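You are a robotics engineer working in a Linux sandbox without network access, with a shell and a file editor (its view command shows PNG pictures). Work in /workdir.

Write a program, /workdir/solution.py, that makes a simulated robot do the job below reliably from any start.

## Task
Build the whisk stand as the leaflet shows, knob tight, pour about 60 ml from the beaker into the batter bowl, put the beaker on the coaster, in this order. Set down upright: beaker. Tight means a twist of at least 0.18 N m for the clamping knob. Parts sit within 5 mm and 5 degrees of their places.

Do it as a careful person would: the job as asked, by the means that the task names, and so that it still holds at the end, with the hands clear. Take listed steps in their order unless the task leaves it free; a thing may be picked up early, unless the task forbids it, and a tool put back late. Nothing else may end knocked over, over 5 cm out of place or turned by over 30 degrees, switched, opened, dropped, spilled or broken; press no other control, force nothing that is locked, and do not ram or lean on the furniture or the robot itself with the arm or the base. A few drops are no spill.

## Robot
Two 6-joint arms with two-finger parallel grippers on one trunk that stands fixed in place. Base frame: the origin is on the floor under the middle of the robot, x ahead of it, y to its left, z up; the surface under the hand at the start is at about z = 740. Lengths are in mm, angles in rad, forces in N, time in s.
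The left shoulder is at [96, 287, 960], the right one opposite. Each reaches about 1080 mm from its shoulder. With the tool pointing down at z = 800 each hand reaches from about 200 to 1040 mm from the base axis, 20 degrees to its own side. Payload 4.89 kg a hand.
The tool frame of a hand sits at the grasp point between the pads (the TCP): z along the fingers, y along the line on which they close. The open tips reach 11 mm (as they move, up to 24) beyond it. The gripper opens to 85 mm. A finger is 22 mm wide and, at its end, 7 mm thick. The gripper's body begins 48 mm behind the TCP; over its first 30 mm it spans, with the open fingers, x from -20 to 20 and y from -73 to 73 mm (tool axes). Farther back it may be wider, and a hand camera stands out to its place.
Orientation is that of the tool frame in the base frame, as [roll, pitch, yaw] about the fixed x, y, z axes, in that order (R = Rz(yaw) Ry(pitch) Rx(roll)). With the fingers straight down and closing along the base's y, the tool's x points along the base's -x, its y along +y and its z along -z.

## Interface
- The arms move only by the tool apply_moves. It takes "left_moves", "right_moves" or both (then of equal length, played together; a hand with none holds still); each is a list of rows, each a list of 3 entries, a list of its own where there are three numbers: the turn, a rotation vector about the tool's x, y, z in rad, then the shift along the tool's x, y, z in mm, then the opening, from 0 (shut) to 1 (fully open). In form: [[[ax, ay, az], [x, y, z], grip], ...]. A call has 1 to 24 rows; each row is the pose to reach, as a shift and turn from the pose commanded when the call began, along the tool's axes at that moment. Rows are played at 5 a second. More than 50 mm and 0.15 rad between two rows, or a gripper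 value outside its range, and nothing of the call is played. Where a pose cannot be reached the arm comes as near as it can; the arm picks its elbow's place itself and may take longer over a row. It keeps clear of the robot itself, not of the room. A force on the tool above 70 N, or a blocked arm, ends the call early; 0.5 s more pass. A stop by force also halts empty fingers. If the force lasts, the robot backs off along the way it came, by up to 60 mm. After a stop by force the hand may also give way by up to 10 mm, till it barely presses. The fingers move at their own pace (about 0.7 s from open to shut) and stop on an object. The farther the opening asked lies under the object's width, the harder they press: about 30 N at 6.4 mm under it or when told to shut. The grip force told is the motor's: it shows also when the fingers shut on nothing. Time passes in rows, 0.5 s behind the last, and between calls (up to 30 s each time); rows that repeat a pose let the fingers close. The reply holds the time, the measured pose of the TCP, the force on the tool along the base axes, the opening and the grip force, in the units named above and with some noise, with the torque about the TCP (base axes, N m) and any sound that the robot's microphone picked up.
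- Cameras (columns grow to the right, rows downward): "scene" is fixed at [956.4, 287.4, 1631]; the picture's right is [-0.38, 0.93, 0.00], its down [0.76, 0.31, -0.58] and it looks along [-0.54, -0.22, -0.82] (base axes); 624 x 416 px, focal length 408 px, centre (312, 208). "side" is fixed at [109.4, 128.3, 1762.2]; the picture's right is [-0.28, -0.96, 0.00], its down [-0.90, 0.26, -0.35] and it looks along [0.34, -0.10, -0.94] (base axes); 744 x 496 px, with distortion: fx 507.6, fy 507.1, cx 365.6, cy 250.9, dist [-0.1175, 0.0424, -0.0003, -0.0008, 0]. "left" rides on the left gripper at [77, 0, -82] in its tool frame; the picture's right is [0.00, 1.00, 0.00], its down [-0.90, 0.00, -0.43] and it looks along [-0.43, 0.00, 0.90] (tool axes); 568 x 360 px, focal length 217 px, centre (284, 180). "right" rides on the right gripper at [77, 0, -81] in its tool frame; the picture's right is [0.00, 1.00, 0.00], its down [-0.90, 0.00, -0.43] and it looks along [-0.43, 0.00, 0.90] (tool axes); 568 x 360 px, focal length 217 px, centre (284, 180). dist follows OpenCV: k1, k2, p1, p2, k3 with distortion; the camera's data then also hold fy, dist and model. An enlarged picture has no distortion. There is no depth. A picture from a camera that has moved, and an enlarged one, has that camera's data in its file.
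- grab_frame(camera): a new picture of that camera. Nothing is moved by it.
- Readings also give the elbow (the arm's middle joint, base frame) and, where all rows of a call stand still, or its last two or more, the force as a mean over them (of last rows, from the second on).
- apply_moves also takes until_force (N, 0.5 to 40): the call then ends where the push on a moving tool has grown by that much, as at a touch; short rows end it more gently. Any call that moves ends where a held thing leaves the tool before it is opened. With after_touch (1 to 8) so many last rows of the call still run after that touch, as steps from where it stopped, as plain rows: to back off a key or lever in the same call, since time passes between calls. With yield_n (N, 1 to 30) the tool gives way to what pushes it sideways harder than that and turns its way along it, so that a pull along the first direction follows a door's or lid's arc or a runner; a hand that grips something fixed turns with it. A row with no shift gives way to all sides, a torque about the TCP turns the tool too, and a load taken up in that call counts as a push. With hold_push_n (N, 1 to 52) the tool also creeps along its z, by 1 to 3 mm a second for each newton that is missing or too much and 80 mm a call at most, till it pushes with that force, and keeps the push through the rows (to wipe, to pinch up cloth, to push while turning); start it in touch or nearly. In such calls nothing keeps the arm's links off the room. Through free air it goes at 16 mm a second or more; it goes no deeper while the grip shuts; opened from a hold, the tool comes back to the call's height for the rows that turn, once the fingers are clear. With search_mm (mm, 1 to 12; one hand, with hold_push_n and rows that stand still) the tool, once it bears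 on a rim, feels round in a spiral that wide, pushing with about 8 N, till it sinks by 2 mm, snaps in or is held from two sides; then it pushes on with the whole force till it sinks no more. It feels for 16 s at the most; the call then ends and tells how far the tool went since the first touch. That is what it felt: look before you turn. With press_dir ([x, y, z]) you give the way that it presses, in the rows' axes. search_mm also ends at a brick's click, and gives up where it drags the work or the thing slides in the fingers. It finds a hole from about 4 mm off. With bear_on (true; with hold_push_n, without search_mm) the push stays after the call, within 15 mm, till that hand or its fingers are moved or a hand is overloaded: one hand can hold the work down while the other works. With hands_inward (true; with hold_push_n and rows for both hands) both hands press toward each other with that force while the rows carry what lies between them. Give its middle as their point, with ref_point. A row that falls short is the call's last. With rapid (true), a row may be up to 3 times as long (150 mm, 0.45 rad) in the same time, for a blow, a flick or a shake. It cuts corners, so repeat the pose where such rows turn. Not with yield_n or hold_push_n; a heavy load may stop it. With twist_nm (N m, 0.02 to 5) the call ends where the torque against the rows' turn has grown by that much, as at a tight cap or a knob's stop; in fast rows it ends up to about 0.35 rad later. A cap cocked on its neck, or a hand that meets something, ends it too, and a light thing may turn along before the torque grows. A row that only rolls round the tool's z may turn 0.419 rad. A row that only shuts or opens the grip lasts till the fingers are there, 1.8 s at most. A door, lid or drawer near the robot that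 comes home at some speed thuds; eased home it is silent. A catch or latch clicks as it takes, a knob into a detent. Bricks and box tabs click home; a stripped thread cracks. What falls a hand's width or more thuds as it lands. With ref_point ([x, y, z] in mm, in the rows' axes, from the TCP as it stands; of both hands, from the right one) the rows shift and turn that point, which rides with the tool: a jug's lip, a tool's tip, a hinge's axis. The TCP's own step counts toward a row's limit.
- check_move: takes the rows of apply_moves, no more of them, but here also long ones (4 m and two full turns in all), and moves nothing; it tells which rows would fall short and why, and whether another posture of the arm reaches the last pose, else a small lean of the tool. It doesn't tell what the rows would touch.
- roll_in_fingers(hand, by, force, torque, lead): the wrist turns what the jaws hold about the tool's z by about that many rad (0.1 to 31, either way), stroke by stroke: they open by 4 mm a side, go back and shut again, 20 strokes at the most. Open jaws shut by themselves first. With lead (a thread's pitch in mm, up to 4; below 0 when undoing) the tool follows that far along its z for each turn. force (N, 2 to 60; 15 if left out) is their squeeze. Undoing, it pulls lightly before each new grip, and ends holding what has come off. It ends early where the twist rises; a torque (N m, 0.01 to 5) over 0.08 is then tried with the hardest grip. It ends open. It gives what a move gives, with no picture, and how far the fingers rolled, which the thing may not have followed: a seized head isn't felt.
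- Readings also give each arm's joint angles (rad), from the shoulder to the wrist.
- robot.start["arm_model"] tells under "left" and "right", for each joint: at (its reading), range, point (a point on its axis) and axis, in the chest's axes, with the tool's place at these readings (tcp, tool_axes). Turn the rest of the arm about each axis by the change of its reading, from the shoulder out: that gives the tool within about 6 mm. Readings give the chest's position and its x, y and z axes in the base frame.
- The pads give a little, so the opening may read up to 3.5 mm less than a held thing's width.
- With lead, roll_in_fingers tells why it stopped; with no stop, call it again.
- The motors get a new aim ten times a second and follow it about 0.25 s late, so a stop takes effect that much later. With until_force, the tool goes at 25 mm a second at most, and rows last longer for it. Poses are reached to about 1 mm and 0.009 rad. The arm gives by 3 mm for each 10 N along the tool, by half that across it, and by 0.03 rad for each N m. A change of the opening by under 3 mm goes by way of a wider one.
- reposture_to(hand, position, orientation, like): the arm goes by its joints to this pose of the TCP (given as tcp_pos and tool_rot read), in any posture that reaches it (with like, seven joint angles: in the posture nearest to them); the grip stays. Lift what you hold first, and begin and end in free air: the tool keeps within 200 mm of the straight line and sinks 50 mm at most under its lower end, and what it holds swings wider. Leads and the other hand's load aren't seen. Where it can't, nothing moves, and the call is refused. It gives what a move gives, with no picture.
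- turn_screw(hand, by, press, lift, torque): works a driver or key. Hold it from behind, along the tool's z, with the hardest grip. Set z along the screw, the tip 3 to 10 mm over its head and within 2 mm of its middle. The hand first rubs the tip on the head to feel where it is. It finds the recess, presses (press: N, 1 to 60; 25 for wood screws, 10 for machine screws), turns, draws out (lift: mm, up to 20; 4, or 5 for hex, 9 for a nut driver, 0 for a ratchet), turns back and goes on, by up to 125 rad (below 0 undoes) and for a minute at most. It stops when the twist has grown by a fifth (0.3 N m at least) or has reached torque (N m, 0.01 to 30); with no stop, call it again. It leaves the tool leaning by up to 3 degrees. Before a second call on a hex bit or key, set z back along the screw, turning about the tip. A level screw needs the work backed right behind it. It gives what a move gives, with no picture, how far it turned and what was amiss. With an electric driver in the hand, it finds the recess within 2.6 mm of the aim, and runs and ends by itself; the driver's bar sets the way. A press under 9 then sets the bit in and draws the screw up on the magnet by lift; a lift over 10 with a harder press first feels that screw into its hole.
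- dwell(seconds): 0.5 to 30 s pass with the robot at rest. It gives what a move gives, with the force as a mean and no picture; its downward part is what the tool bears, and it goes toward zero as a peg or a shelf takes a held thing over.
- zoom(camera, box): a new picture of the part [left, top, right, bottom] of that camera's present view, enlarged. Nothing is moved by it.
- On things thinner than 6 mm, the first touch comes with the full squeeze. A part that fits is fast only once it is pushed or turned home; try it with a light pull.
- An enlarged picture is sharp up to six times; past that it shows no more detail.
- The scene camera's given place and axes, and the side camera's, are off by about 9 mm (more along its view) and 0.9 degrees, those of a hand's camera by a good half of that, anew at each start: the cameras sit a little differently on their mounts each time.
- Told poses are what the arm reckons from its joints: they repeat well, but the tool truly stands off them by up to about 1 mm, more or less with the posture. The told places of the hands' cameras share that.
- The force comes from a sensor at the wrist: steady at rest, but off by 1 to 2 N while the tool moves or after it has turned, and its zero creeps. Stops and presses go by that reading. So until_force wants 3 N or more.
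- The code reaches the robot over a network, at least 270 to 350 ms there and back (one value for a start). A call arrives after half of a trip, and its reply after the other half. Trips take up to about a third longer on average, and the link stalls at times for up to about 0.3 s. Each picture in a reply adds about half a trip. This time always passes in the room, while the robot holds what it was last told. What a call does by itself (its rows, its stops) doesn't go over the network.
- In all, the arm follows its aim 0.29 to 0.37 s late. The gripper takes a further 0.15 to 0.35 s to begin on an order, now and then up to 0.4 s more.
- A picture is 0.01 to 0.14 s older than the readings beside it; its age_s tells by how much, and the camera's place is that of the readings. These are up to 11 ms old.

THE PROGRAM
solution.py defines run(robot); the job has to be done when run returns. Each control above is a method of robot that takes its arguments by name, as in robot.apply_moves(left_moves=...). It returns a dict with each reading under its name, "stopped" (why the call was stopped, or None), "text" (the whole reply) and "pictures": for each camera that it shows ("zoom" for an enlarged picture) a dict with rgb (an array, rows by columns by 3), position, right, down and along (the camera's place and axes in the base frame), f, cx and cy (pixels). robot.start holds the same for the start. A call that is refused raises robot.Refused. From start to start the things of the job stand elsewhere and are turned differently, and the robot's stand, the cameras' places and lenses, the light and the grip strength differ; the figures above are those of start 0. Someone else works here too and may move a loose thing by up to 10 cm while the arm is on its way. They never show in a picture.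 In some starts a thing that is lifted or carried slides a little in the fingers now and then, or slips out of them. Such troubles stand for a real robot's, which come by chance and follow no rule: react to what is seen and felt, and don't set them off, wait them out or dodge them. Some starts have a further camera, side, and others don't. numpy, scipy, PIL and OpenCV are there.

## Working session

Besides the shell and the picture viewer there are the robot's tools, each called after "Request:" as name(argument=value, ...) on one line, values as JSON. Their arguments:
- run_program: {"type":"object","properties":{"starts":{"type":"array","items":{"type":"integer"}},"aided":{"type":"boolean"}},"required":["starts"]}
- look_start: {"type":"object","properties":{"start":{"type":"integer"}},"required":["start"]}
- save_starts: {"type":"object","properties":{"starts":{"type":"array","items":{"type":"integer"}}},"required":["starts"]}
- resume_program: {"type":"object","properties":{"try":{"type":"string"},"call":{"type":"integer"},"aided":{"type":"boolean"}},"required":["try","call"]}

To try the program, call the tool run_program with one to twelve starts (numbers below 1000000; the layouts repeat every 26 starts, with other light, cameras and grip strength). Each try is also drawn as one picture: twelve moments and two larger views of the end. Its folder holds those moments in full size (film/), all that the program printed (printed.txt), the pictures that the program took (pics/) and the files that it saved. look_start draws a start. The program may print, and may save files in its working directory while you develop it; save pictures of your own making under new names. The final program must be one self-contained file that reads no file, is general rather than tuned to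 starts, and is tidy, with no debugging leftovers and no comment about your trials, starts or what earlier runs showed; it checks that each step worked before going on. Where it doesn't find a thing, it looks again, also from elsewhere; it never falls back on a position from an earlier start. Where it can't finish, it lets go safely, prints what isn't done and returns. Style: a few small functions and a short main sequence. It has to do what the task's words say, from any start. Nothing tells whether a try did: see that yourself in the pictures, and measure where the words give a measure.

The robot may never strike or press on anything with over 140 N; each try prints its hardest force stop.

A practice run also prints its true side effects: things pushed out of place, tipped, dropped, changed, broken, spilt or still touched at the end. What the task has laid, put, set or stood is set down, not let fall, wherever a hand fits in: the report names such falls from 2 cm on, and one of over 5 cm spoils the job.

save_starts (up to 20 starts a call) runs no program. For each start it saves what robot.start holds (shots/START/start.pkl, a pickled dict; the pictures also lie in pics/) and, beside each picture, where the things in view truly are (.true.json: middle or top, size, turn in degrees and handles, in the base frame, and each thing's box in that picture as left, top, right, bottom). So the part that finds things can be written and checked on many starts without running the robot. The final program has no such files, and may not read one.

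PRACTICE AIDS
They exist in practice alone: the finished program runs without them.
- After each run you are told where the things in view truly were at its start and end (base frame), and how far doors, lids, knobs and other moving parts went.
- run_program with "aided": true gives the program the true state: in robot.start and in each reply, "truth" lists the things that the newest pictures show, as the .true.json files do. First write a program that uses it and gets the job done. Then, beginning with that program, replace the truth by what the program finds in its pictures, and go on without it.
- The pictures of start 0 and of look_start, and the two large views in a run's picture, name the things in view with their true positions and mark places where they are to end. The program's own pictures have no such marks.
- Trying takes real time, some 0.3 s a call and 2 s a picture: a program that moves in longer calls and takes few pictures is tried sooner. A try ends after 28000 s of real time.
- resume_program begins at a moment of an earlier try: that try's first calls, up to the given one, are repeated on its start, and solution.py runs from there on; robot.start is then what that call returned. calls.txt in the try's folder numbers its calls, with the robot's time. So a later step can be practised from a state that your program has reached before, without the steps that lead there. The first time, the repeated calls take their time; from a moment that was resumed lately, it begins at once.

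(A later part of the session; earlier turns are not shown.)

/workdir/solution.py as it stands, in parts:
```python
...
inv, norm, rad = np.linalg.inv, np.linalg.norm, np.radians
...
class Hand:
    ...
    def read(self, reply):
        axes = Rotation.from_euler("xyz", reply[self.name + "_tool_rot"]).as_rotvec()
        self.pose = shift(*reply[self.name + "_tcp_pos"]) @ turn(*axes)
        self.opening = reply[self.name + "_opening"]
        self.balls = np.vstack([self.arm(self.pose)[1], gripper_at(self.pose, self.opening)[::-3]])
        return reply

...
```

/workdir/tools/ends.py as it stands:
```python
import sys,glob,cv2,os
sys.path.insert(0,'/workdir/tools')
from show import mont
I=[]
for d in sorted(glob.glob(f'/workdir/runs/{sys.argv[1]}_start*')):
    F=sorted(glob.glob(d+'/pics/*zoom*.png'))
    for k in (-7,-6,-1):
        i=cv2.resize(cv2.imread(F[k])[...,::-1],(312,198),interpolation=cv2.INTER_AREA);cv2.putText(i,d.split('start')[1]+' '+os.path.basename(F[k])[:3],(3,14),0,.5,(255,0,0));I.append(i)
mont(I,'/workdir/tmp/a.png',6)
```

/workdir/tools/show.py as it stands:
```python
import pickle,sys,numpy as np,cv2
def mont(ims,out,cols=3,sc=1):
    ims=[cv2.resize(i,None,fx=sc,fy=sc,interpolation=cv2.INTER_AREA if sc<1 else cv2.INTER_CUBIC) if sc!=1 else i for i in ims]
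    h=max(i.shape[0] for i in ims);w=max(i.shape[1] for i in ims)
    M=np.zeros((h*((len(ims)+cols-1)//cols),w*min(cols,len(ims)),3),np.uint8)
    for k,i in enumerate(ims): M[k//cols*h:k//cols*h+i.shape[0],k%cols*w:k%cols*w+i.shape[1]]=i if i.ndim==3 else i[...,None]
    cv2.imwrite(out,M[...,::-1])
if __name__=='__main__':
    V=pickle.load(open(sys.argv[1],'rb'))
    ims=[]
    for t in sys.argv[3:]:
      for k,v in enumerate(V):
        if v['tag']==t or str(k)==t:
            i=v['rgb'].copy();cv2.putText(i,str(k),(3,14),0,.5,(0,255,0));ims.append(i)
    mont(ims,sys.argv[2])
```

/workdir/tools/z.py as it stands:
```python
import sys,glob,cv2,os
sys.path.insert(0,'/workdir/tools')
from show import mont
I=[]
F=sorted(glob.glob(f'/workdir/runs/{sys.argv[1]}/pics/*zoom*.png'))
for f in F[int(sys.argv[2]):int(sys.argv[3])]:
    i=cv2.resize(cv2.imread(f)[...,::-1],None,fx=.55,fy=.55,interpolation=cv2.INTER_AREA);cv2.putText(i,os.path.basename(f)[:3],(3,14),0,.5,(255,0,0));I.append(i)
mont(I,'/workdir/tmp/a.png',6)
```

```bash
cd /workdir; python3 tools/ends.py 041; python3 - <<'E'
import numpy as np
D={208:((558,62),-89,(557,101)),236:((463,56),-89,(461,95)),264:((623,115),171,(661,109)),292:((510,-55),-92,(509,-15)),319:((566,15),-91,(566,53)),349:((461,19),-90,(462,54)),377:((491,33),75,(481,-2)),404:((511,119),-90,(510,155))}
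for s,(f,a,b) in D.items():
    a=np.radians(a);print(s,np.round(np.linalg.norm(np.array(f)-38.4*np.array([np.cos(a),np.sin(a)])-b),1))
E
cmp solution.py runs/041_start404/solution.py && cmp solution.py runs/040_start176/solution.py && echo same; wc -l solution.py; grep -n -i -E "open\(|pickle|truth|debug|trial|start [0-9]|TODO|print\(|sleep" solution.py; python3 -m pyflakes solution.py 2>&1 | head; python3 - <<'E'
import ast,re
s=open('/workdir/solution.py').read();t=ast.parse(s)
for n in ast.walk(t):
    if isinstance(n,ast.FunctionDef) and len(re.findall(r'\b'+n.name+r'\b',s))<2 and n.name!='run': print('unused',n.name)
print(max((n.end_lineno-n.lineno+1,n.name) for n in ast.walk(t) if isinstance(n,ast.FunctionDef)))
E
```

```text
208 0.7
236 1.5
264 0.1
292 2.8
319 0.8
349 3.5
377 2.1
404 2.6
same
1513 solution.py
882:    trials = []
886:        trials.append((likeness(FOOT, FOOT.pose, views), [hand.mount for hand in hands]))
887:        if trials[-1][0] > 0.55:
889:    hands[0].mount, hands[1].mount = max(trials, key=lambda trial: trial[0])[1]
1451:    print(f"About {(BEAKER.full - now) * ML_PER_MM:.0f} ml are poured.")
1477:            print(f"Trouble: {trouble}.")
1513:    print("Not done: " + ", ".join(name for name, *_ in steps) if steps else "Done.")
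python3.13: No module named pyflakes
(28, 'match_edges')
```

View /workdir/tmp/a.png

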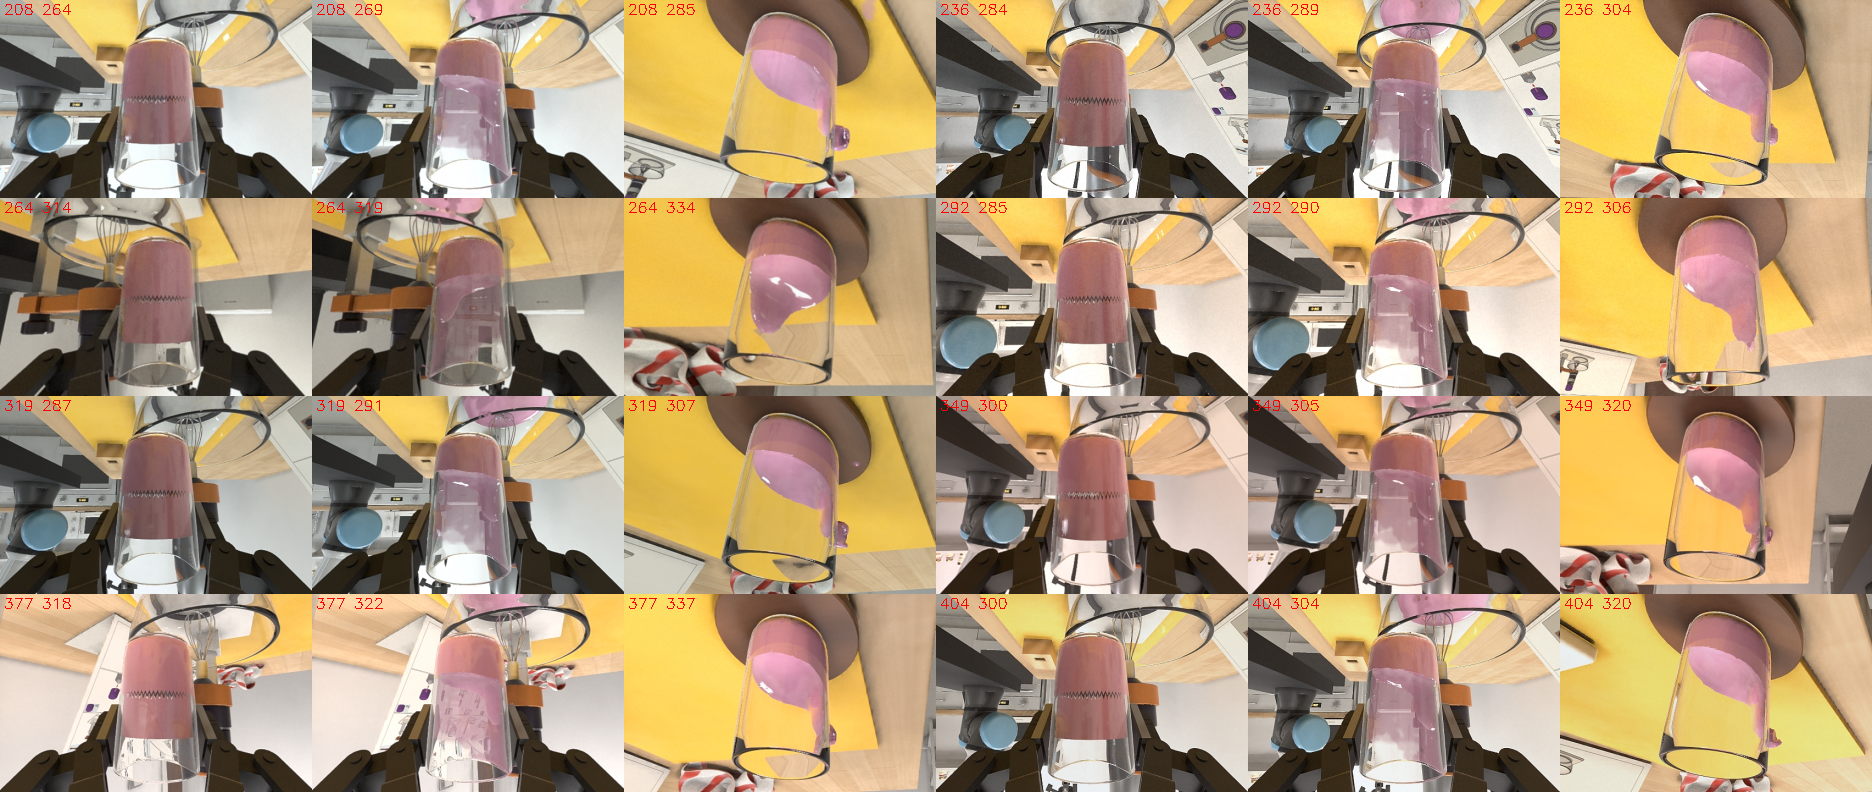

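View /workdir/runs/041_start404/film.png

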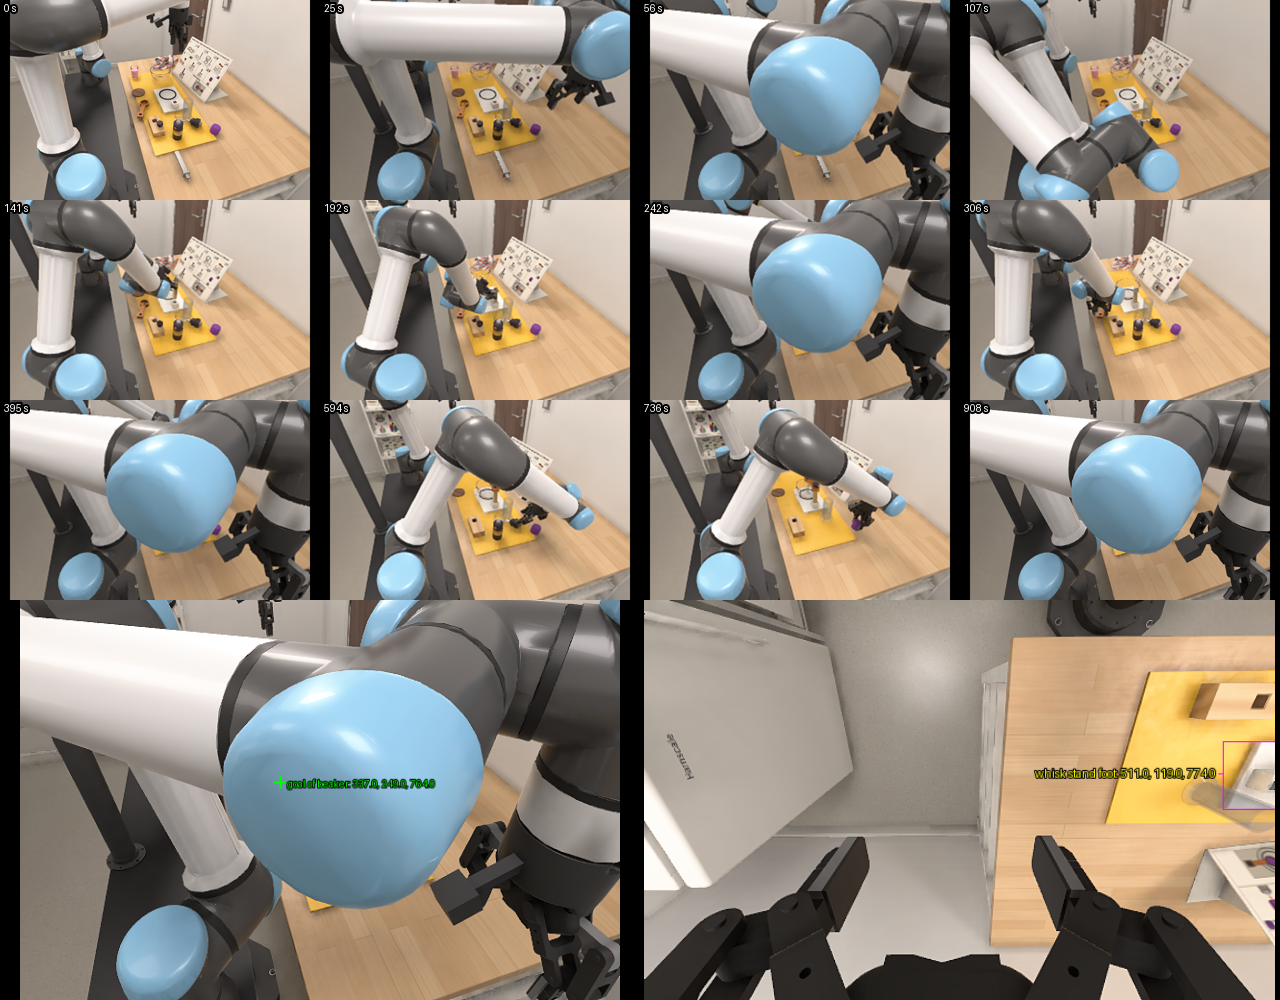

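Request:
run_program(starts=[525,554,587,615,642])

```text
start 525: the program ran to its end; ended at 1201 s after 394 calls; force stops 0; side effects: none; picture: runs/042_start525/film.png
truly, at the start (base frame, mm): whisk stand foot middle [711.0, 17.0, 774.0], turned -90.0 degrees; steel column middle [566.0, -340.0, 823.0], turned 116.0 degrees; batter bowl middle [731.0, 253.0, 786.0], turned -90.0 degrees; holder arm middle [566.0, 30.0, 758.0], turned -90.0 degrees; geared whisk middle [841.0, -352.0, 765.0], turned 8.0 degrees; clamping knob middle [561.0, -223.0, 797.0], turned -90.0 degrees; blender motor middle [657.0, -255.0, 804.0], turned 88.0 degrees; battery pack middle [674.0, -346.0, 769.0], turned 31.0 degrees; beaker middle [526.0, 324.0, 791.0], turned -79.0 degrees; coaster middle [537.0, 194.0, 752.0], turned -163.0 degrees; column rest middle [561.0, -190.0, 766.0], turned -90.0 degrees; whisk holder middle [746.0, -165.0, 813.0], turned -90.0 degrees; yellow backdrop board middle [671.0, 20.0, 744.0], turned -90.0 degrees
truly, at the end (base frame, mm): whisk stand foot middle [711.0, 18.0, 774.0], turned -90.0 degrees; steel column middle [711.0, -69.0, 839.0], turned 0.0 degrees; batter bowl middle [710.0, 55.0, 802.0], turned -56.0 degrees; holder arm middle [712.0, -8.0, 892.0], turned -91.0 degrees; geared whisk middle [712.0, 39.0, 858.0], turned -157.0 degrees; clamping knob middle [711.0, -68.0, 916.0], turned 118.0 degrees; blender motor middle [712.0, 41.0, 980.0], turned 28.0 degrees; battery pack middle [712.0, 42.0, 1045.0], turned 67.0 degrees; beaker middle [537.0, 195.0, 799.0], turned -109.0 degrees; coaster middle [537.0, 194.0, 753.0], turned -163.0 degrees
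Trouble: the bowl slid in the fingers.
Trouble: the knob slid in the fingers.
Trouble: the knob slipped out.
Trouble: the whisk slipped out.
About 57 ml are poured.
Done.

start 554: the program ran to its end; ended at 833 s after 254 calls; force stops 0; side effects: none; picture: runs/042_start554/film.png
truly, at the start (base frame, mm): whisk stand foot middle [511.0, -82.0, 774.0], turned -90.0 degrees; steel column middle [314.0, -237.0, 823.0], turned -124.0 degrees; batter bowl middle [531.0, 175.0, 786.0], turned -90.0 degrees; holder arm middle [349.0, -114.0, 758.0], turned 107.0 degrees; geared whisk middle [700.0, -194.0, 764.0], turned -88.0 degrees; clamping knob middle [361.0, -323.0, 797.0], turned -90.0 degrees; blender motor middle [443.0, -442.0, 804.0], turned -148.0 degrees; battery pack middle [648.0, -400.0, 766.0], turned 70.0 degrees; beaker middle [365.0, 287.0, 791.0], turned 98.0 degrees; coaster middle [341.0, 49.0, 752.0], turned 3.0 degrees; whisk holder middle [546.0, -265.0, 813.0], turned -90.0 degrees; column rest middle [361.0, -290.0, 766.0], turned -90.0 degrees
truly, at the end (base frame, mm): whisk stand foot middle [511.0, -82.0, 774.0], turned -90.0 degrees; steel column middle [511.0, -168.0, 839.0], turned -90.0 degrees; batter bowl middle [511.0, -46.0, 802.0], turned 31.0 degrees; holder arm middle [512.0, -107.0, 892.0], turned -91.0 degrees; geared whisk middle [512.0, -59.0, 857.0], turned 100.0 degrees; clamping knob middle [511.0, -167.0, 916.0], turned 121.0 degrees; blender motor middle [512.0, -57.0, 980.0], turned -28.0 degrees; battery pack middle [512.0, -56.0, 1045.0], turned -10.0 degrees; beaker middle [338.0, 48.0, 799.0], turned -145.0 degrees; coaster middle [340.0, 49.0, 752.0], turned 3.0 degrees
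About 56 ml are poured.
Done.

start 587: the program ran to its end; ended at 771 s after 245 calls; force stops 0; side effects: none; picture: runs/042_start587/film.png
truly, at the start (base frame, mm): whisk stand foot middle [557.0, -53.0, 774.0], turned -87.0 degrees; steel column middle [342.0, -91.0, 815.0], turned 0.0 degrees; batter bowl middle [558.0, 165.0, 786.0], turned 11.0 degrees; holder arm middle [411.0, -47.0, 758.0], turned -87.0 degrees; geared whisk middle [619.0, -439.0, 766.0], turned 53.0 degrees; clamping knob middle [418.0, -300.0, 796.0], turned -87.0 degrees; blender motor middle [403.0, -404.0, 804.0], turned 125.0 degrees; battery pack middle [803.0, -223.0, 761.0], turned -32.0 degrees; beaker middle [425.0, 293.0, 791.0], turned -27.0 degrees; coaster middle [409.0, 118.0, 752.0], turned -87.0 degrees; whisk holder middle [600.0, -234.0, 813.0], turned -87.0 degrees; column rest middle [416.0, -267.0, 766.0], turned -87.0 degrees; whisk stand leaflet middle [830.0, 123.0, 873.0], turned -95.0 degrees; tea towel middle [686.0, 447.0, 762.0], its own corners [[803.0, 466.0, 741.0], [676.0, 520.0, 741.0], [618.0, 379.0, 741.0], [645.0, 336.0, 741.0]], 22% lying open; yellow backdrop board middle [517.0, -53.0, 744.0], turned -87.0 degrees
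truly, at the end (base frame, mm): whisk stand foot middle [557.0, -54.0, 774.0], turned -87.0 degrees; steel column middle [560.0, -140.0, 839.0], turned 93.0 degrees; batter bowl middle [555.0, -16.0, 802.0], turned 104.0 degrees; holder arm middle [558.0, -79.0, 892.0], turned -88.0 degrees; geared whisk middle [556.0, -32.0, 857.0], turned 44.0 degrees; clamping knob middle [560.0, -139.0, 916.0], turned -115.0 degrees; blender motor middle [556.0, -30.0, 979.0], turned -108.0 degrees; battery pack middle [556.0, -29.0, 1045.0], turned 90.0 degrees; beaker middle [409.0, 117.0, 799.0], turned 123.0 degrees; coaster middle [409.0, 118.0, 752.0], turned -87.0 degrees
About 58 ml are poured.
Done.

start 615: the program ran to its end; ended at 985 s after 302 calls; force stops 0; side effects: none; picture: runs/042_start615/film.png
truly, at the start (base frame, mm): whisk stand foot middle [625.0, -38.0, 774.0], turned -89.0 degrees; steel column middle [376.0, -185.0, 815.0], turned -11.0 degrees; batter bowl middle [605.0, 205.0, 786.0], turned -167.0 degrees; holder arm middle [461.0, -33.0, 758.0], turned 86.0 degrees; geared whisk middle [587.0, -173.0, 780.0], turned 18.0 degrees; clamping knob middle [466.0, -255.0, 797.0], turned 177.0 degrees; blender motor middle [704.0, -360.0, 804.0], turned -75.0 degrees; battery pack middle [771.0, -156.0, 766.0], turned 88.0 degrees; beaker middle [441.0, 273.0, 791.0], turned 10.0 degrees; coaster middle [418.0, 138.0, 752.0], turned -136.0 degrees; whisk stand leaflet middle [883.0, 155.0, 873.0], turned -90.0 degrees; whisk holder middle [664.0, -220.0, 813.0], turned -89.0 degrees; column rest middle [479.0, -248.0, 766.0], turned -89.0 degrees; yellow backdrop board middle [585.0, -36.0, 744.0], turned -89.0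 degrees
truly, at the end (base frame, mm): whisk stand foot middle [625.0, -38.0, 774.0], turned -89.0 degrees; steel column middle [627.0, -125.0, 839.0], turned 1.0 degrees; batter bowl middle [627.0, 0.0, 802.0], turned -136.0 degrees; holder arm middle [626.0, -64.0, 892.0], turned -90.0 degrees; geared whisk middle [626.0, -16.0, 857.0], turned -54.0 degrees; clamping knob middle [627.0, -123.0, 916.0], turned 2.0 degrees; blender motor middle [626.0, -14.0, 980.0], turned -163.0 degrees; battery pack middle [626.0, -13.0, 1045.0], turned -113.0 degrees; beaker middle [443.0, 140.0, 799.0], turned 9.0 degrees; coaster middle [443.0, 138.0, 752.0], turned -136.0 degrees
Trouble: the holder arm was missed.
About 58 ml are poured.
Done.

start 642: the program ran to its end; ended at 800 s after 241 calls; force stops 0; side effects: none; picture: runs/042_start642/film.png
truly, at the start (base frame, mm): whisk stand foot middle [611.0, -33.0, 774.0], turned -90.0 degrees; steel column middle [528.0, -429.0, 815.0], turned -99.0 degrees; batter bowl middle [631.0, 225.0, 786.0], turned -90.0 degrees; holder arm middle [466.0, -20.0, 758.0], turned -90.0 degrees; geared whisk middle [705.0, -295.0, 770.0], turned 173.0 degrees; clamping knob middle [457.0, -282.0, 797.0], turned -28.0 degrees; blender motor middle [559.0, -266.0, 804.0], turned -113.0 degrees; battery pack middle [681.0, -405.0, 770.0], turned 138.0 degrees; beaker middle [424.0, 319.0, 791.0], turned 142.0 degrees; coaster middle [453.0, 188.0, 753.0], turned -163.0 degrees; whisk holder middle [646.0, -215.0, 813.0], turned -90.0 degrees; column rest middle [461.0, -240.0, 766.0], turned -90.0 degrees; whisk stand leaflet middle [859.0, 126.0, 873.0], turned -88.0 degrees; yellow backdrop board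 middle [571.0, -30.0, 744.0], turned -90.0 degrees; tea towel middle [735.0, 447.0, 761.0], its own corners [[853.0, 466.0, 741.0], [726.0, 520.0, 741.0], [668.0, 379.0, 741.0], [695.0, 336.0, 740.0]], 22% lying open
truly, at the end (base frame, mm): whisk stand foot middle [611.0, -32.0, 774.0], turned -90.0 degrees; steel column middle [611.0, -119.0, 839.0], turned 0.0 degrees; batter bowl middle [611.0, 5.0, 802.0], turned -101.0 degrees; holder arm middle [611.0, -58.0, 892.0], turned -90.0 degrees; geared whisk middle [611.0, -10.0, 857.0], turned -110.0 degrees; clamping knob middle [611.0, -118.0, 916.0], turned -172.0 degrees; blender motor middle [611.0, -8.0, 980.0], turned 159.0 degrees; battery pack middle [611.0, -7.0, 1045.0], turned -74.0 degrees; beaker middle [452.0, 186.0, 799.0], turned 144.0 degrees; coaster middle [452.0, 188.0, 753.0], turned -163.0 degrees
About 59 ml are poured.
Done.
```

```bash
cd /workdir && cmp solution.py runs/042_start525/solution.py && echo same
```

```text
same
```

Request:
run_program(starts=[669,698,725,752,779])

```text
start 669: the program ran to its end; ended at 820 s after 251 calls; force stops 0; side effects: none; picture: runs/043_start669/film.png
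truly, at the start (base frame, mm): whisk stand foot middle [517.0, -96.0, 774.0], turned -93.0 degrees; steel column middle [725.0, -244.0, 753.0], turned -85.0 degrees; batter bowl middle [549.0, 161.0, 786.0], turned -93.0 degrees; holder arm middle [367.0, -113.0, 758.0], turned -68.0 degrees; geared whisk middle [610.0, -366.0, 766.0], turned -127.0 degrees; clamping knob middle [374.0, -336.0, 796.0], turned 8.0 degrees; blender motor middle [424.0, -537.0, 764.0], turned 176.0 degrees; battery pack middle [594.0, -422.0, 769.0], turned 37.0 degrees; beaker middle [405.0, 244.0, 791.0], turned -94.0 degrees; coaster middle [367.0, 125.0, 752.0], turned -118.0 degrees; whisk holder middle [544.0, -280.0, 813.0], turned -93.0 degrees; whisk stand leaflet middle [779.0, 88.0, 873.0], turned -87.0 degrees; column rest middle [358.0, -296.0, 766.0], turned -93.0 degrees; tea towel middle [636.0, 397.0, 762.0], its own corners [[753.0, 416.0, 741.0], [626.0, 470.0, 741.0], [568.0, 329.0, 741.0], [595.0, 286.0, 741.0]], 22% lying open; yellow backdrop board middle [478.0, -91.0, 744.0], turned -93.0 degrees
truly, at the end (base frame, mm): whisk stand foot middle [517.0, -96.0, 774.0], turned -93.0 degrees; steel column middle [514.0, -182.0, 839.0], turned 177.0 degrees; batter bowl middle [521.0, -58.0, 802.0], turned -34.0 degrees; holder arm middle [517.0, -121.0, 892.0], turned -93.0 degrees; geared whisk middle [520.0, -74.0, 857.0], turned -99.0 degrees; clamping knob middle [514.0, -181.0, 916.0], turned 53.0 degrees; blender motor middle [520.0, -72.0, 979.0], turned 105.0 degrees; battery pack middle [520.0, -71.0, 1045.0], turned 70.0 degrees; beaker middle [364.0, 125.0, 799.0], turned -123.0 degrees; coaster middle [367.0, 125.0, 752.0], turned -118.0 degrees
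About 56 ml are poured.
Done.

start 698: the program ran to its end; ended at 818 s after 252 calls; force stops 0; side effects: none; picture: runs/043_start698/film.png
truly, at the start (base frame, mm): whisk stand foot middle [511.0, 117.0, 775.0], turned -90.0 degrees; steel column middle [287.0, -17.0, 815.0], turned 162.0 degrees; batter bowl middle [569.0, 372.0, 787.0], turned 97.0 degrees; holder arm middle [366.0, 130.0, 759.0], turned -90.0 degrees; geared whisk middle [675.0, -135.0, 762.0], turned 16.0 degrees; clamping knob middle [361.0, -123.0, 797.0], turned -90.0 degrees; blender motor middle [613.0, -229.0, 804.0], turned 91.0 degrees; battery pack middle [326.0, -195.0, 770.0], turned 156.0 degrees; beaker middle [409.0, 438.0, 792.0], turned 174.0 degrees; coaster middle [331.0, 290.0, 753.0], turned -20.0 degrees; whisk holder middle [546.0, -65.0, 813.0], turned -90.0 degrees; column rest middle [361.0, -90.0, 766.0], turned -90.0 degrees; tea towel middle [635.0, 597.0, 761.0], its own corners [[753.0, 616.0, 741.0], [626.0, 670.0, 741.0], [568.0, 529.0, 741.0], [595.0, 486.0, 740.0]], 22% lying open
truly, at the end (base frame, mm): whisk stand foot middle [511.0, 118.0, 774.0], turned -90.0 degrees; steel column middle [511.0, 31.0, 839.0], turned 90.0 degrees; batter bowl middle [512.0, 157.0, 802.0], turned 19.0 degrees; holder arm middle [511.0, 92.0, 892.0], turned -91.0 degrees; geared whisk middle [511.0, 139.0, 857.0], turned -100.0 degrees; clamping knob middle [511.0, 33.0, 916.0], turned 63.0 degrees; blender motor middle [511.0, 141.0, 980.0], turned -179.0 degrees; battery pack middle [511.0, 142.0, 1045.0], turned -18.0 degrees; beaker middle [330.0, 294.0, 799.0], turned 145.0 degrees; coaster middle [331.0, 290.0, 753.0],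 turned -20.0 degrees
About 56 ml are poured.
Done.

start 725: the program ran to its end; ended at 1561 s after 496 calls; force stops 0; side effects: batter arm on the floor; picture: runs/043_start725/film.png
truly, at the start (base frame, mm): whisk stand foot middle [561.0, 17.0, 774.0], turned -90.0 degrees; steel column middle [391.0, -290.0, 823.0], turned 52.0 degrees; batter bowl middle [594.0, 229.0, 786.0], turned 0.0 degrees; holder arm middle [375.0, 44.0, 758.0], turned -118.0 degrees; geared whisk middle [494.0, -340.0, 766.0], turned 9.0 degrees; clamping knob middle [411.0, -223.0, 797.0], turned -90.0 degrees; blender motor middle [498.0, -148.0, 804.0], turned 134.0 degrees; battery pack middle [622.0, -318.0, 770.0], turned -150.0 degrees; beaker middle [448.0, 305.0, 791.0], turned 30.0 degrees; coaster middle [421.0, 195.0, 752.0], turned -90.0 degrees; whisk holder middle [596.0, -165.0, 813.0], turned -90.0 degrees; column rest middle [411.0, -190.0, 766.0], turned -90.0 degrees; yellow backdrop board middle [521.0, 20.0, 744.0], turned -90.0 degrees
truly, at the end (base frame, mm): whisk stand foot middle [561.0, 17.0, 774.0], turned -90.0 degrees; steel column middle [561.0, -70.0, 839.0], turned -180.0 degrees; batter bowl middle [561.0, 56.0, 802.0], turned 89.0 degrees; holder arm middle [-109.0, -459.0, 10.0], turned 165.0 degrees; geared whisk middle [494.0, -340.0, 766.0], turned 9.0 degrees; clamping knob middle [411.0, -223.0, 797.0], turned -90.0 degrees; blender motor middle [498.0, -148.0, 804.0], turned 134.0 degrees; battery pack middle [622.0, -318.0, 770.0], turned -150.0 degrees; beaker middle [448.0, 305.0, 791.0], turned 30.0 degrees; coaster middle [421.0, 195.0, 752.0], turned -90.0 degrees
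Trouble: the holder arm slipped out.
Trouble: the holder arm slipped out.
Trouble: the holder arm is not to be seen.
Trouble: the holder arm is not to be seen.
Trouble: the holder arm is not to be seen.
Trouble: the holder arm is not to be seen.
Trouble: the holder arm is not to be seen.
Trouble: the holder arm is not to be seen.
Trouble: the holder arm is not to be seen.
Trouble: the holder arm is not to be seen.
Not done: fit the holder arm, fit the knob, fit the whisk, fit the motor, fit the battery, check the bowl, lay the coaster flat, pour, put the beaker on the coaster

start 752: the program ran to its end; ended at 831 s after 255 calls; force stops 0; side effects: none; picture: runs/043_start752/film.png
truly, at the start (base frame, mm): whisk stand foot middle [460.0, 2.0, 774.0], turned -89.0 degrees; steel column middle [321.0, -347.0, 823.0], turned 159.0 degrees; batter bowl middle [502.0, 238.0, 786.0], turned -166.0 degrees; holder arm middle [298.0, -5.0, 758.0], turned 121.0 degrees; geared whisk middle [557.0, -391.0, 762.0], turned -109.0 degrees; clamping knob middle [314.0, -240.0, 796.0], turned -89.0 degrees; blender motor middle [580.0, -194.0, 804.0], turned 23.0 degrees; battery pack middle [606.0, -275.0, 766.0], turned 47.0 degrees; beaker middle [298.0, 285.0, 791.0], turned 167.0 degrees; coaster middle [318.0, 178.0, 752.0], turned -89.0 degrees; whisk holder middle [498.0, -180.0, 813.0], turned -89.0 degrees; whisk stand leaflet middle [713.0, 187.0, 873.0], turned -87.0 degrees; tea towel middle [585.0, 497.0, 762.0], its own corners [[703.0, 516.0, 741.0], [576.0, 570.0, 741.0], [518.0, 429.0, 741.0], [542.0, 390.0, 743.0]], 22% lying open; column rest middle [314.0, -207.0, 766.0], turned -89.0 degrees
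truly, at the end (base frame, mm): whisk stand foot middle [460.0, 2.0, 774.0], turned -89.0 degrees; steel column middle [461.0, -84.0, 839.0], turned 1.0 degrees; batter bowl middle [460.0, 38.0, 802.0], turned -43.0 degrees; holder arm middle [462.0, -23.0, 892.0], turned -90.0 degrees; geared whisk middle [461.0, 24.0, 857.0], turned 10.0 degrees; clamping knob middle [461.0, -83.0, 916.0], turned -62.0 degrees; blender motor middle [461.0, 26.0, 979.0], turned -96.0 degrees; battery pack middle [461.0, 27.0, 1045.0], turned -153.0 degrees; beaker middle [317.0, 176.0, 799.0], turned 138.0 degrees; coaster middle [318.0, 178.0, 752.0], turned -89.0 degrees; tea towel middle [585.0, 497.0, 762.0], its own corners [[703.0, 516.0, 741.0], [576.0, 570.0, 741.0], [518.0, 429.0, 741.0], [542.0, 390.0, 743.0]], 22% lying open
About 59 ml are poured.
Done.

start 779: the program ran to its end; ended at 773 s after 244 calls; force stops 0; side effects: none; picture: runs/043_start779/film.png
truly, at the start (base frame, mm): whisk stand foot middle [461.0, -83.0, 774.0], turned -90.0 degrees; steel column middle [479.0, -384.0, 823.0], turned -87.0 degrees; batter bowl middle [509.0, 145.0, 786.0], turned 67.0 degrees; holder arm middle [316.0, -70.0, 758.0], turned -90.0 degrees; geared whisk middle [575.0, -334.0, 766.0], turned 51.0 degrees; clamping knob middle [311.0, -323.0, 797.0], turned -90.0 degrees; blender motor middle [405.0, -409.0, 804.0], turned 87.0 degrees; battery pack middle [414.0, -330.0, 770.0], turned -64.0 degrees; beaker middle [310.0, 274.0, 791.0], turned 121.0 degrees; coaster middle [275.0, 84.0, 752.0], turned -68.0 degrees; whisk holder middle [496.0, -265.0, 813.0], turned -90.0 degrees; whisk stand leaflet middle [728.0, 85.0, 873.0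], turned -93.0 degrees
truly, at the end (base frame, mm): whisk stand foot middle [461.0, -82.0, 774.0], turned -90.0 degrees; steel column middle [461.0, -169.0, 839.0], turned 0.0 degrees; batter bowl middle [460.0, -46.0, 802.0], turned 124.0 degrees; holder arm middle [461.0, -108.0, 892.0], turned -91.0 degrees; geared whisk middle [463.0, -60.0, 857.0], turned -4.0 degrees; clamping knob middle [461.0, -167.0, 916.0], turned 2.0 degrees; blender motor middle [463.0, -58.0, 980.0], turned 122.0 degrees; battery pack middle [463.0, -57.0, 1045.0], turned -62.0 degrees; beaker middle [276.0, 85.0, 799.0], turned -119.0 degrees; coaster middle [275.0, 84.0, 752.0], turned -68.0 degrees
About 64 ml are poured.
Done.
```

```bash
cd /workdir; sed -n 60,150p runs/043_start725/calls.txt | awk '{printf "%s:%s:%s  ",$1,$2,substr($4,1,4)} END {print ""}'; ls runs/043_start725/pics | grep zoom.png | tr '\n' ' '; ls runs/043_start725/film; python3 tools/z.py 043_start725 18 60
```

```text
60:187.5:appl  61:187.8:zoom  62:191.6:appl  63:193.7:appl  64:195.9:appl  65:196.3:zoom  66:201.7:appl  67:202.0:zoom  68:203.4:zoom  69:206.2:appl  70:206.6:zoom  71:209.8:appl  72:212.3:appl  73:214.2:appl  74:216.1:appl  75:219.4:appl  76:219.7:zoom  77:222.6:appl  78:223.0:zoom  79:229.1:appl  80:229.4:zoom  81:232.1:appl  82:232.5:zoom  83:236.5:appl  84:236.9:zoom  85:241.4:appl  86:244.2:appl  87:246.6:appl  88:247.7:appl  89:253.6:appl  90:254.0:grab  91:258.4:appl  92:258.8:grab  93:262.3:appl  94:262.6:grab  95:268.5:appl  96:268.9:grab  97:274.2:appl  98:274.5:grab  99:279.6:appl  100:280.0:grab  101:284.3:appl  102:290.2:appl  103:291.6:appl  104:292.0:grab  105:296.3:appl  106:296.7:grab  107:300.1:appl  108:300.5:grab  109:306.4:appl  110:306.8:grab  111:312.0:appl  112:312.4:grab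  113:317.4:appl  114:317.8:grab  115:336.4:appl  116:341.7:appl  117:342.1:zoom  118:344.7:appl  119:345.1:zoom  120:349.0:appl  121:349.4:zoom  122:353.6:appl  123:355.7:appl  124:358.2:appl  125:358.5:zoom  126:362.4:appl  127:365.7:appl  128:371.4:appl  129:371.8:grab  130:376.3:appl  131:376.6:grab  132:380.1:appl  133:380.5:grab  134:386.3:appl  135:386.7:grab  136:392.0:appl  137:392.3:grab  138:397.4:appl  139:397.8:grab  140:402.1:appl  141:408.0:appl  142:409.4:appl  143:409.8:grab  144:414.1:appl  145:414.4:grab  146:417.9:appl  147:418.3:grab  148:424.2:appl  149:424.5:grab  150:429.8:appl  
043_zoom.png 046_zoom.png 048_zoom.png 053_zoom.png 057_zoom.png 058_zoom.png 060_zoom.png 068_zoom.png 070_zoom.png 075_zoom.png 078_zoom.png 080_zoom.png 085_zoom.png 087_zoom.png 088_zoom.png 091_zoom.png 098_zoom.png 100_zoom.png 102_zoom.png 105_zoom.png 107_zoom.png 146_zoom.png 148_zoom.png 150_zoom.png 155_zoom.png 00_0s.png
01_43s.png
02_111s.png
03_173s.png
04_247s.png
05_356s.png
06_460s.png
07_643s.png
08_918s.png
09_1147s.png
10_1360s.png
11_1561s.png
```

View /workdir/tmp/a.png

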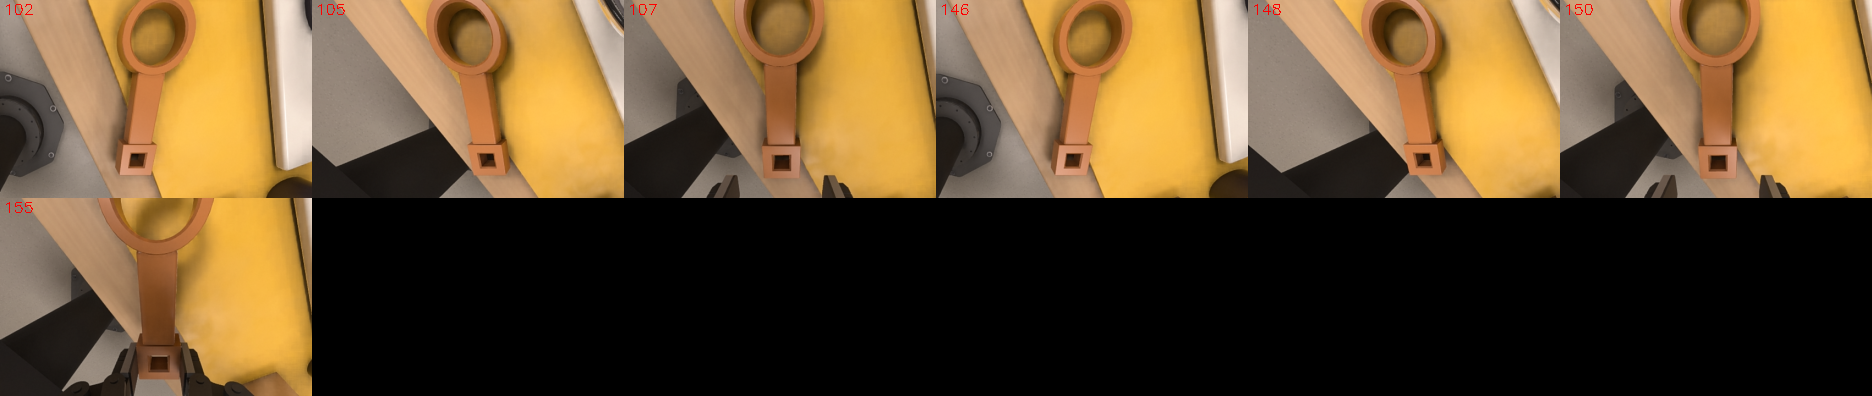

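```bash
cd /workdir && cp solution.py /tmp/final_043.py && cat > solution.py <<'E'
def run(robot):
    print(robot.start["text"])
    for c in ("scene", "left", "right", "side"):
        try: robot.grab_frame(camera=c)
        except Exception as e: print(e)
E
```

```text
(no output)
```

Request:
resume_program(try="043_start725", call=126)

```text
start 725: the program ran to its end; ended at 365 s after 4 calls; force stops 0; side effects: batter arm on the floor; picture: runs/044_start725/film.png
truly, at the start (base frame, mm): whisk stand foot middle [561.0, 17.0, 774.0], turned -90.0 degrees; steel column middle [391.0, -290.0, 823.0], turned 52.0 degrees; batter bowl middle [594.0, 229.0, 786.0], turned 0.0 degrees; holder arm middle [375.0, 44.0, 758.0], turned -118.0 degrees; geared whisk middle [494.0, -340.0, 766.0], turned 9.0 degrees; clamping knob middle [411.0, -223.0, 797.0], turned -90.0 degrees; blender motor middle [498.0, -148.0, 804.0], turned 134.0 degrees; battery pack middle [622.0, -318.0, 770.0], turned -150.0 degrees; beaker middle [448.0, 305.0, 791.0], turned 30.0 degrees; coaster middle [421.0, 195.0, 752.0], turned -90.0 degrees; whisk holder middle [596.0, -165.0, 813.0], turned -90.0 degrees; column rest middle [411.0, -190.0, 766.0], turned -90.0 degrees; yellow backdrop board middle [521.0, 20.0, 744.0], turned -90.0 degrees
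truly, at the end (base frame, mm): whisk stand foot middle [561.0, 17.0, 774.0], turned -90.0 degrees; steel column middle [561.0, -70.0, 839.0], turned -180.0 degrees; batter bowl middle [561.0, 56.0, 802.0], turned 89.0 degrees; holder arm middle [-109.0, -459.0, 10.0], turned 165.0 degrees; geared whisk middle [494.0, -340.0, 766.0], turned 9.0 degrees; clamping knob middle [411.0, -223.0, 797.0], turned -90.0 degrees; blender motor middle [498.0, -148.0, 804.0], turned 134.0 degrees; battery pack middle [622.0, -318.0, 770.0], turned -150.0 degrees; beaker middle [448.0, 305.0, 791.0], turned 30.0 degrees; coaster middle [421.0, 195.0, 752.0], turned -90.0 degrees; column rest middle [411.0, -190.0, 766.0], turned -90.0 degrees; yellow backdrop board middle [521.0, 20.0, 744.0], turned -90.0 degrees; whisk holder middle [596.0, -165.0, 813.0], turned -90.0 degrees
clock: 362.4
left_tcp_pos: [403.1, -39.9, 983.2]
left_tool_rot: [3.138, 0.002, 1.178]
left_wrist_force: [-2.9, 0.7, 0.4]
left_moment: [-0.08, -0.32, 0.0]
left_opening: 0.0
left_gripper_force: 25.1
left_joint angles: [0.693, 0.229, 0.0, 1.735, 1.965, 1.569, -1.271]
left_elbow: [130.0, 353.0, 1374.1]
right_tcp_pos: [404.8, -599.4, 1152.2]
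right_tool_rot: [-3.135, 0.004, 3.14]
right_wrist_force: [-0.9, 1.0, 1.1]
right_moment: [-0.1, -0.1, -0.03]
right_opening: 84.7
right_gripper_force: 0.3
right_joint angles: [-0.827, -0.3, 0.0, 1.803, 1.51, 1.573, -0.827]
right_elbow: [-20.0, -322.9, 1365.9]
left joints allow a turn about the tool's z of: [1.745, -4.189]
chest position: [-1.1, 0.6, 960.1]
chest axes: [[1.0, -0.0006, 0.0014], [0.0006, 1.0, -0.0008], [-0.0014, 0.0008, 1.0]]
heard: thud, thud
stopped in row 9 (left hand): the held thing left the tool; the commanded pose is now the measured one
```

```bash
cd /workdir && cp /tmp/final_043.py solution.py && cmp solution.py runs/043_start779/solution.py && echo restored; ls -d runs/04[4-9]*; ls runs/04[4-9]*/pics
```

```text
restored
runs/044_start725
158_scene.json
158_scene.png
159_left.json
159_left.png
160_right.json
160_right.png
161_side.json
161_side.png
```

```bash
cd /workdir && sed "s/^    F=sorted/    if d.endswith('725'): continue\n    F=sorted/" tools/ends.py > tmp/ends2.py && python3 tmp/ends2.py '04[23]'; python3 - <<'E'
import numpy as np
D={525:((711,18),-90,(710,55)),554:((511,-82),-90,(511,-46)),587:((557,-54),-87,(555,-16)),615:((625,-38),-89,(627,0)),642:((611,-32),-90,(611,5)),669:((517,-96),-93,(521,-58)),698:((511,118),-90,(512,157)),752:((460,2),-89,(460,38)),779:((461,-82),-90,(460,-46))}
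for s,(f,a,b) in D.items():
    a=np.radians(a);print(s,np.round(np.linalg.norm(np.array(f)-38.4*np.array([np.cos(a),np.sin(a)])-b),1))
E
cat src/*.py | cmp - solution.py && cmp solution.py runs/040_start176/solution.py && echo "solution.py = tested version"; grep -H Trouble runs/04[0-3]_*/printed.txt | sed 's#runs/##;s#/printed.txt##' | uniq -c; grep -h About runs/04[0-3]_*/printed.txt | sort | uniq -c
```

```text
525 1.7
554 2.4
587 0.3
615 2.7
642 1.4
669 2.0
698 1.2
752 2.5
779 2.6
solution.py = tested version
      2 040_start142:Trouble: the holder arm slipped out.
      1 040_start142:Trouble: the whisk slipped out.
      1 040_start146:Trouble: the column slid in the fingers.
      1 040_start151:Trouble: the column slipped out.
      1 040_start176:Trouble: the holder arm is not where it was.
      2 041_start377:Trouble: the column slid in the fingers.
      1 041_start404:Trouble: the column does not go in.
      1 042_start525:Trouble: the bowl slid in the fingers.
      1 042_start525:Trouble: the knob slid in the fingers.
      1 042_start525:Trouble: the knob slipped out.
      1 042_start525:Trouble: the whisk slipped out.
      1 042_start615:Trouble: the holder arm was missed.
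      2 043_start725:Trouble: the holder arm slipped out.
      8 043_start725:Trouble: the holder arm is not to be seen.
      8 About 56 ml are poured.
      2 About 57 ml are poured.
     11 About 58 ml are poured.
      3 About 59 ml are poured.
      1 About 64 ml are poured.
```

View /workdir/tmp/a.png

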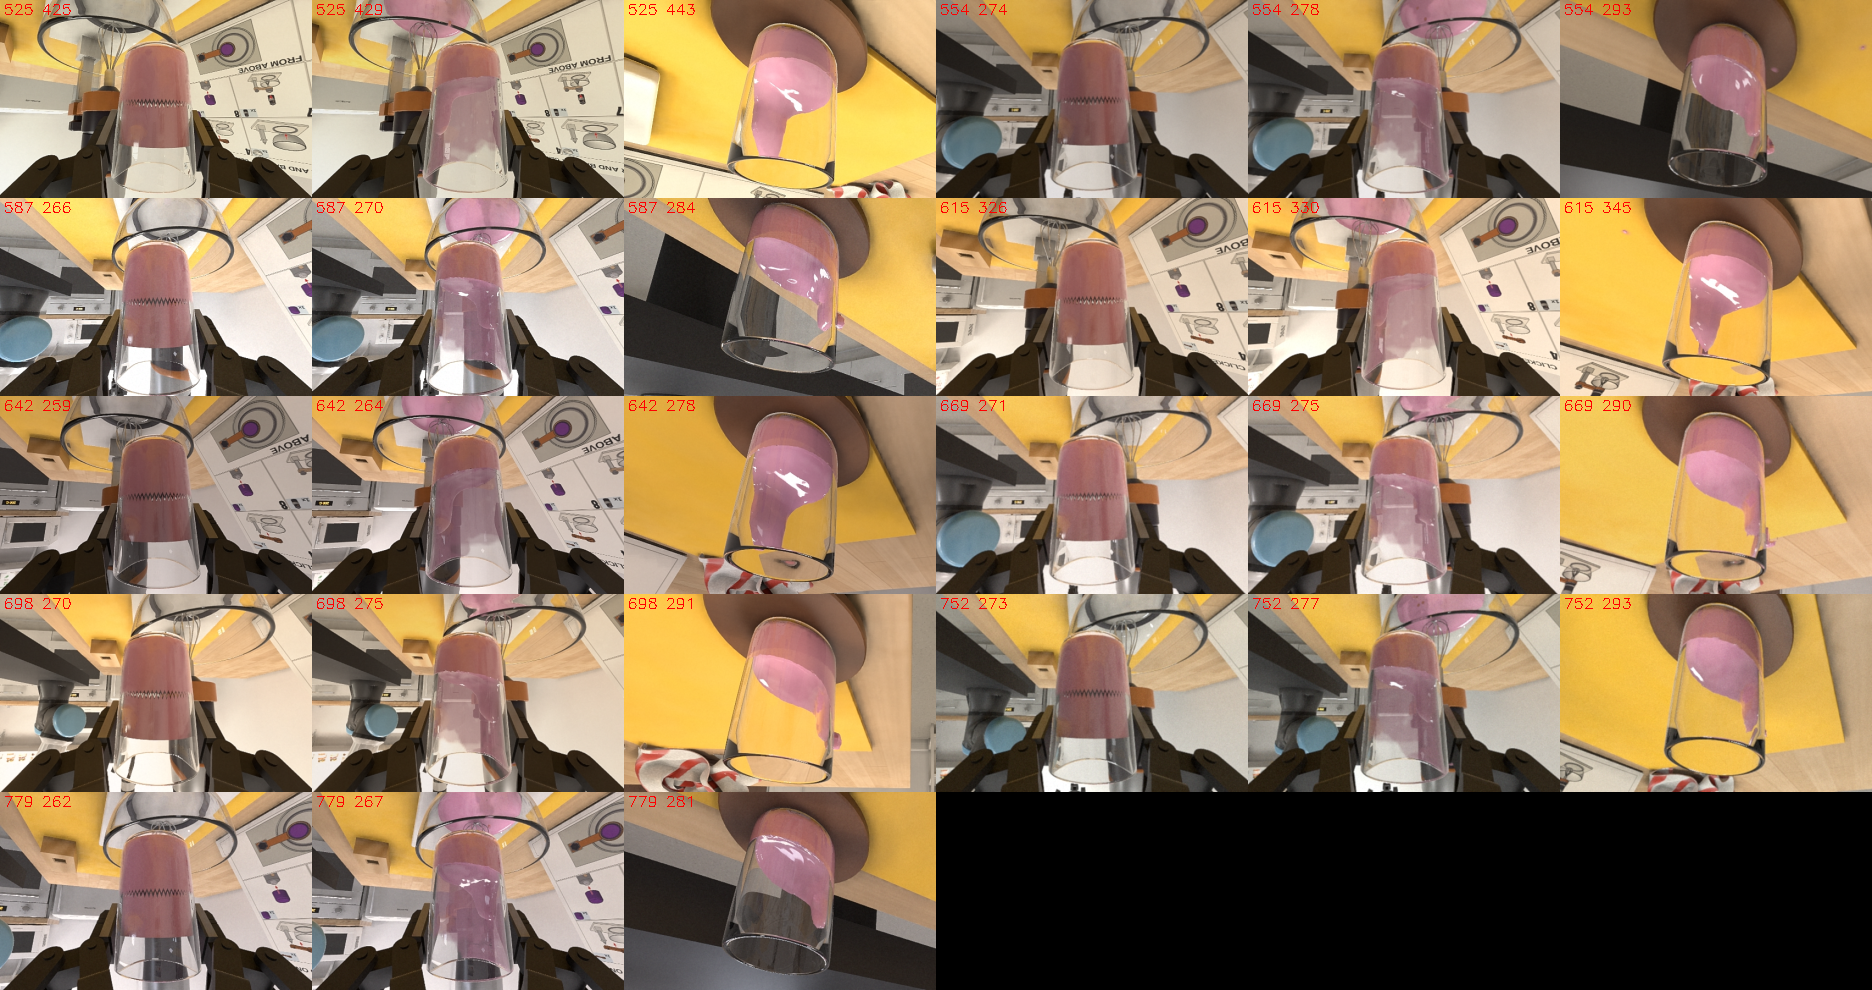

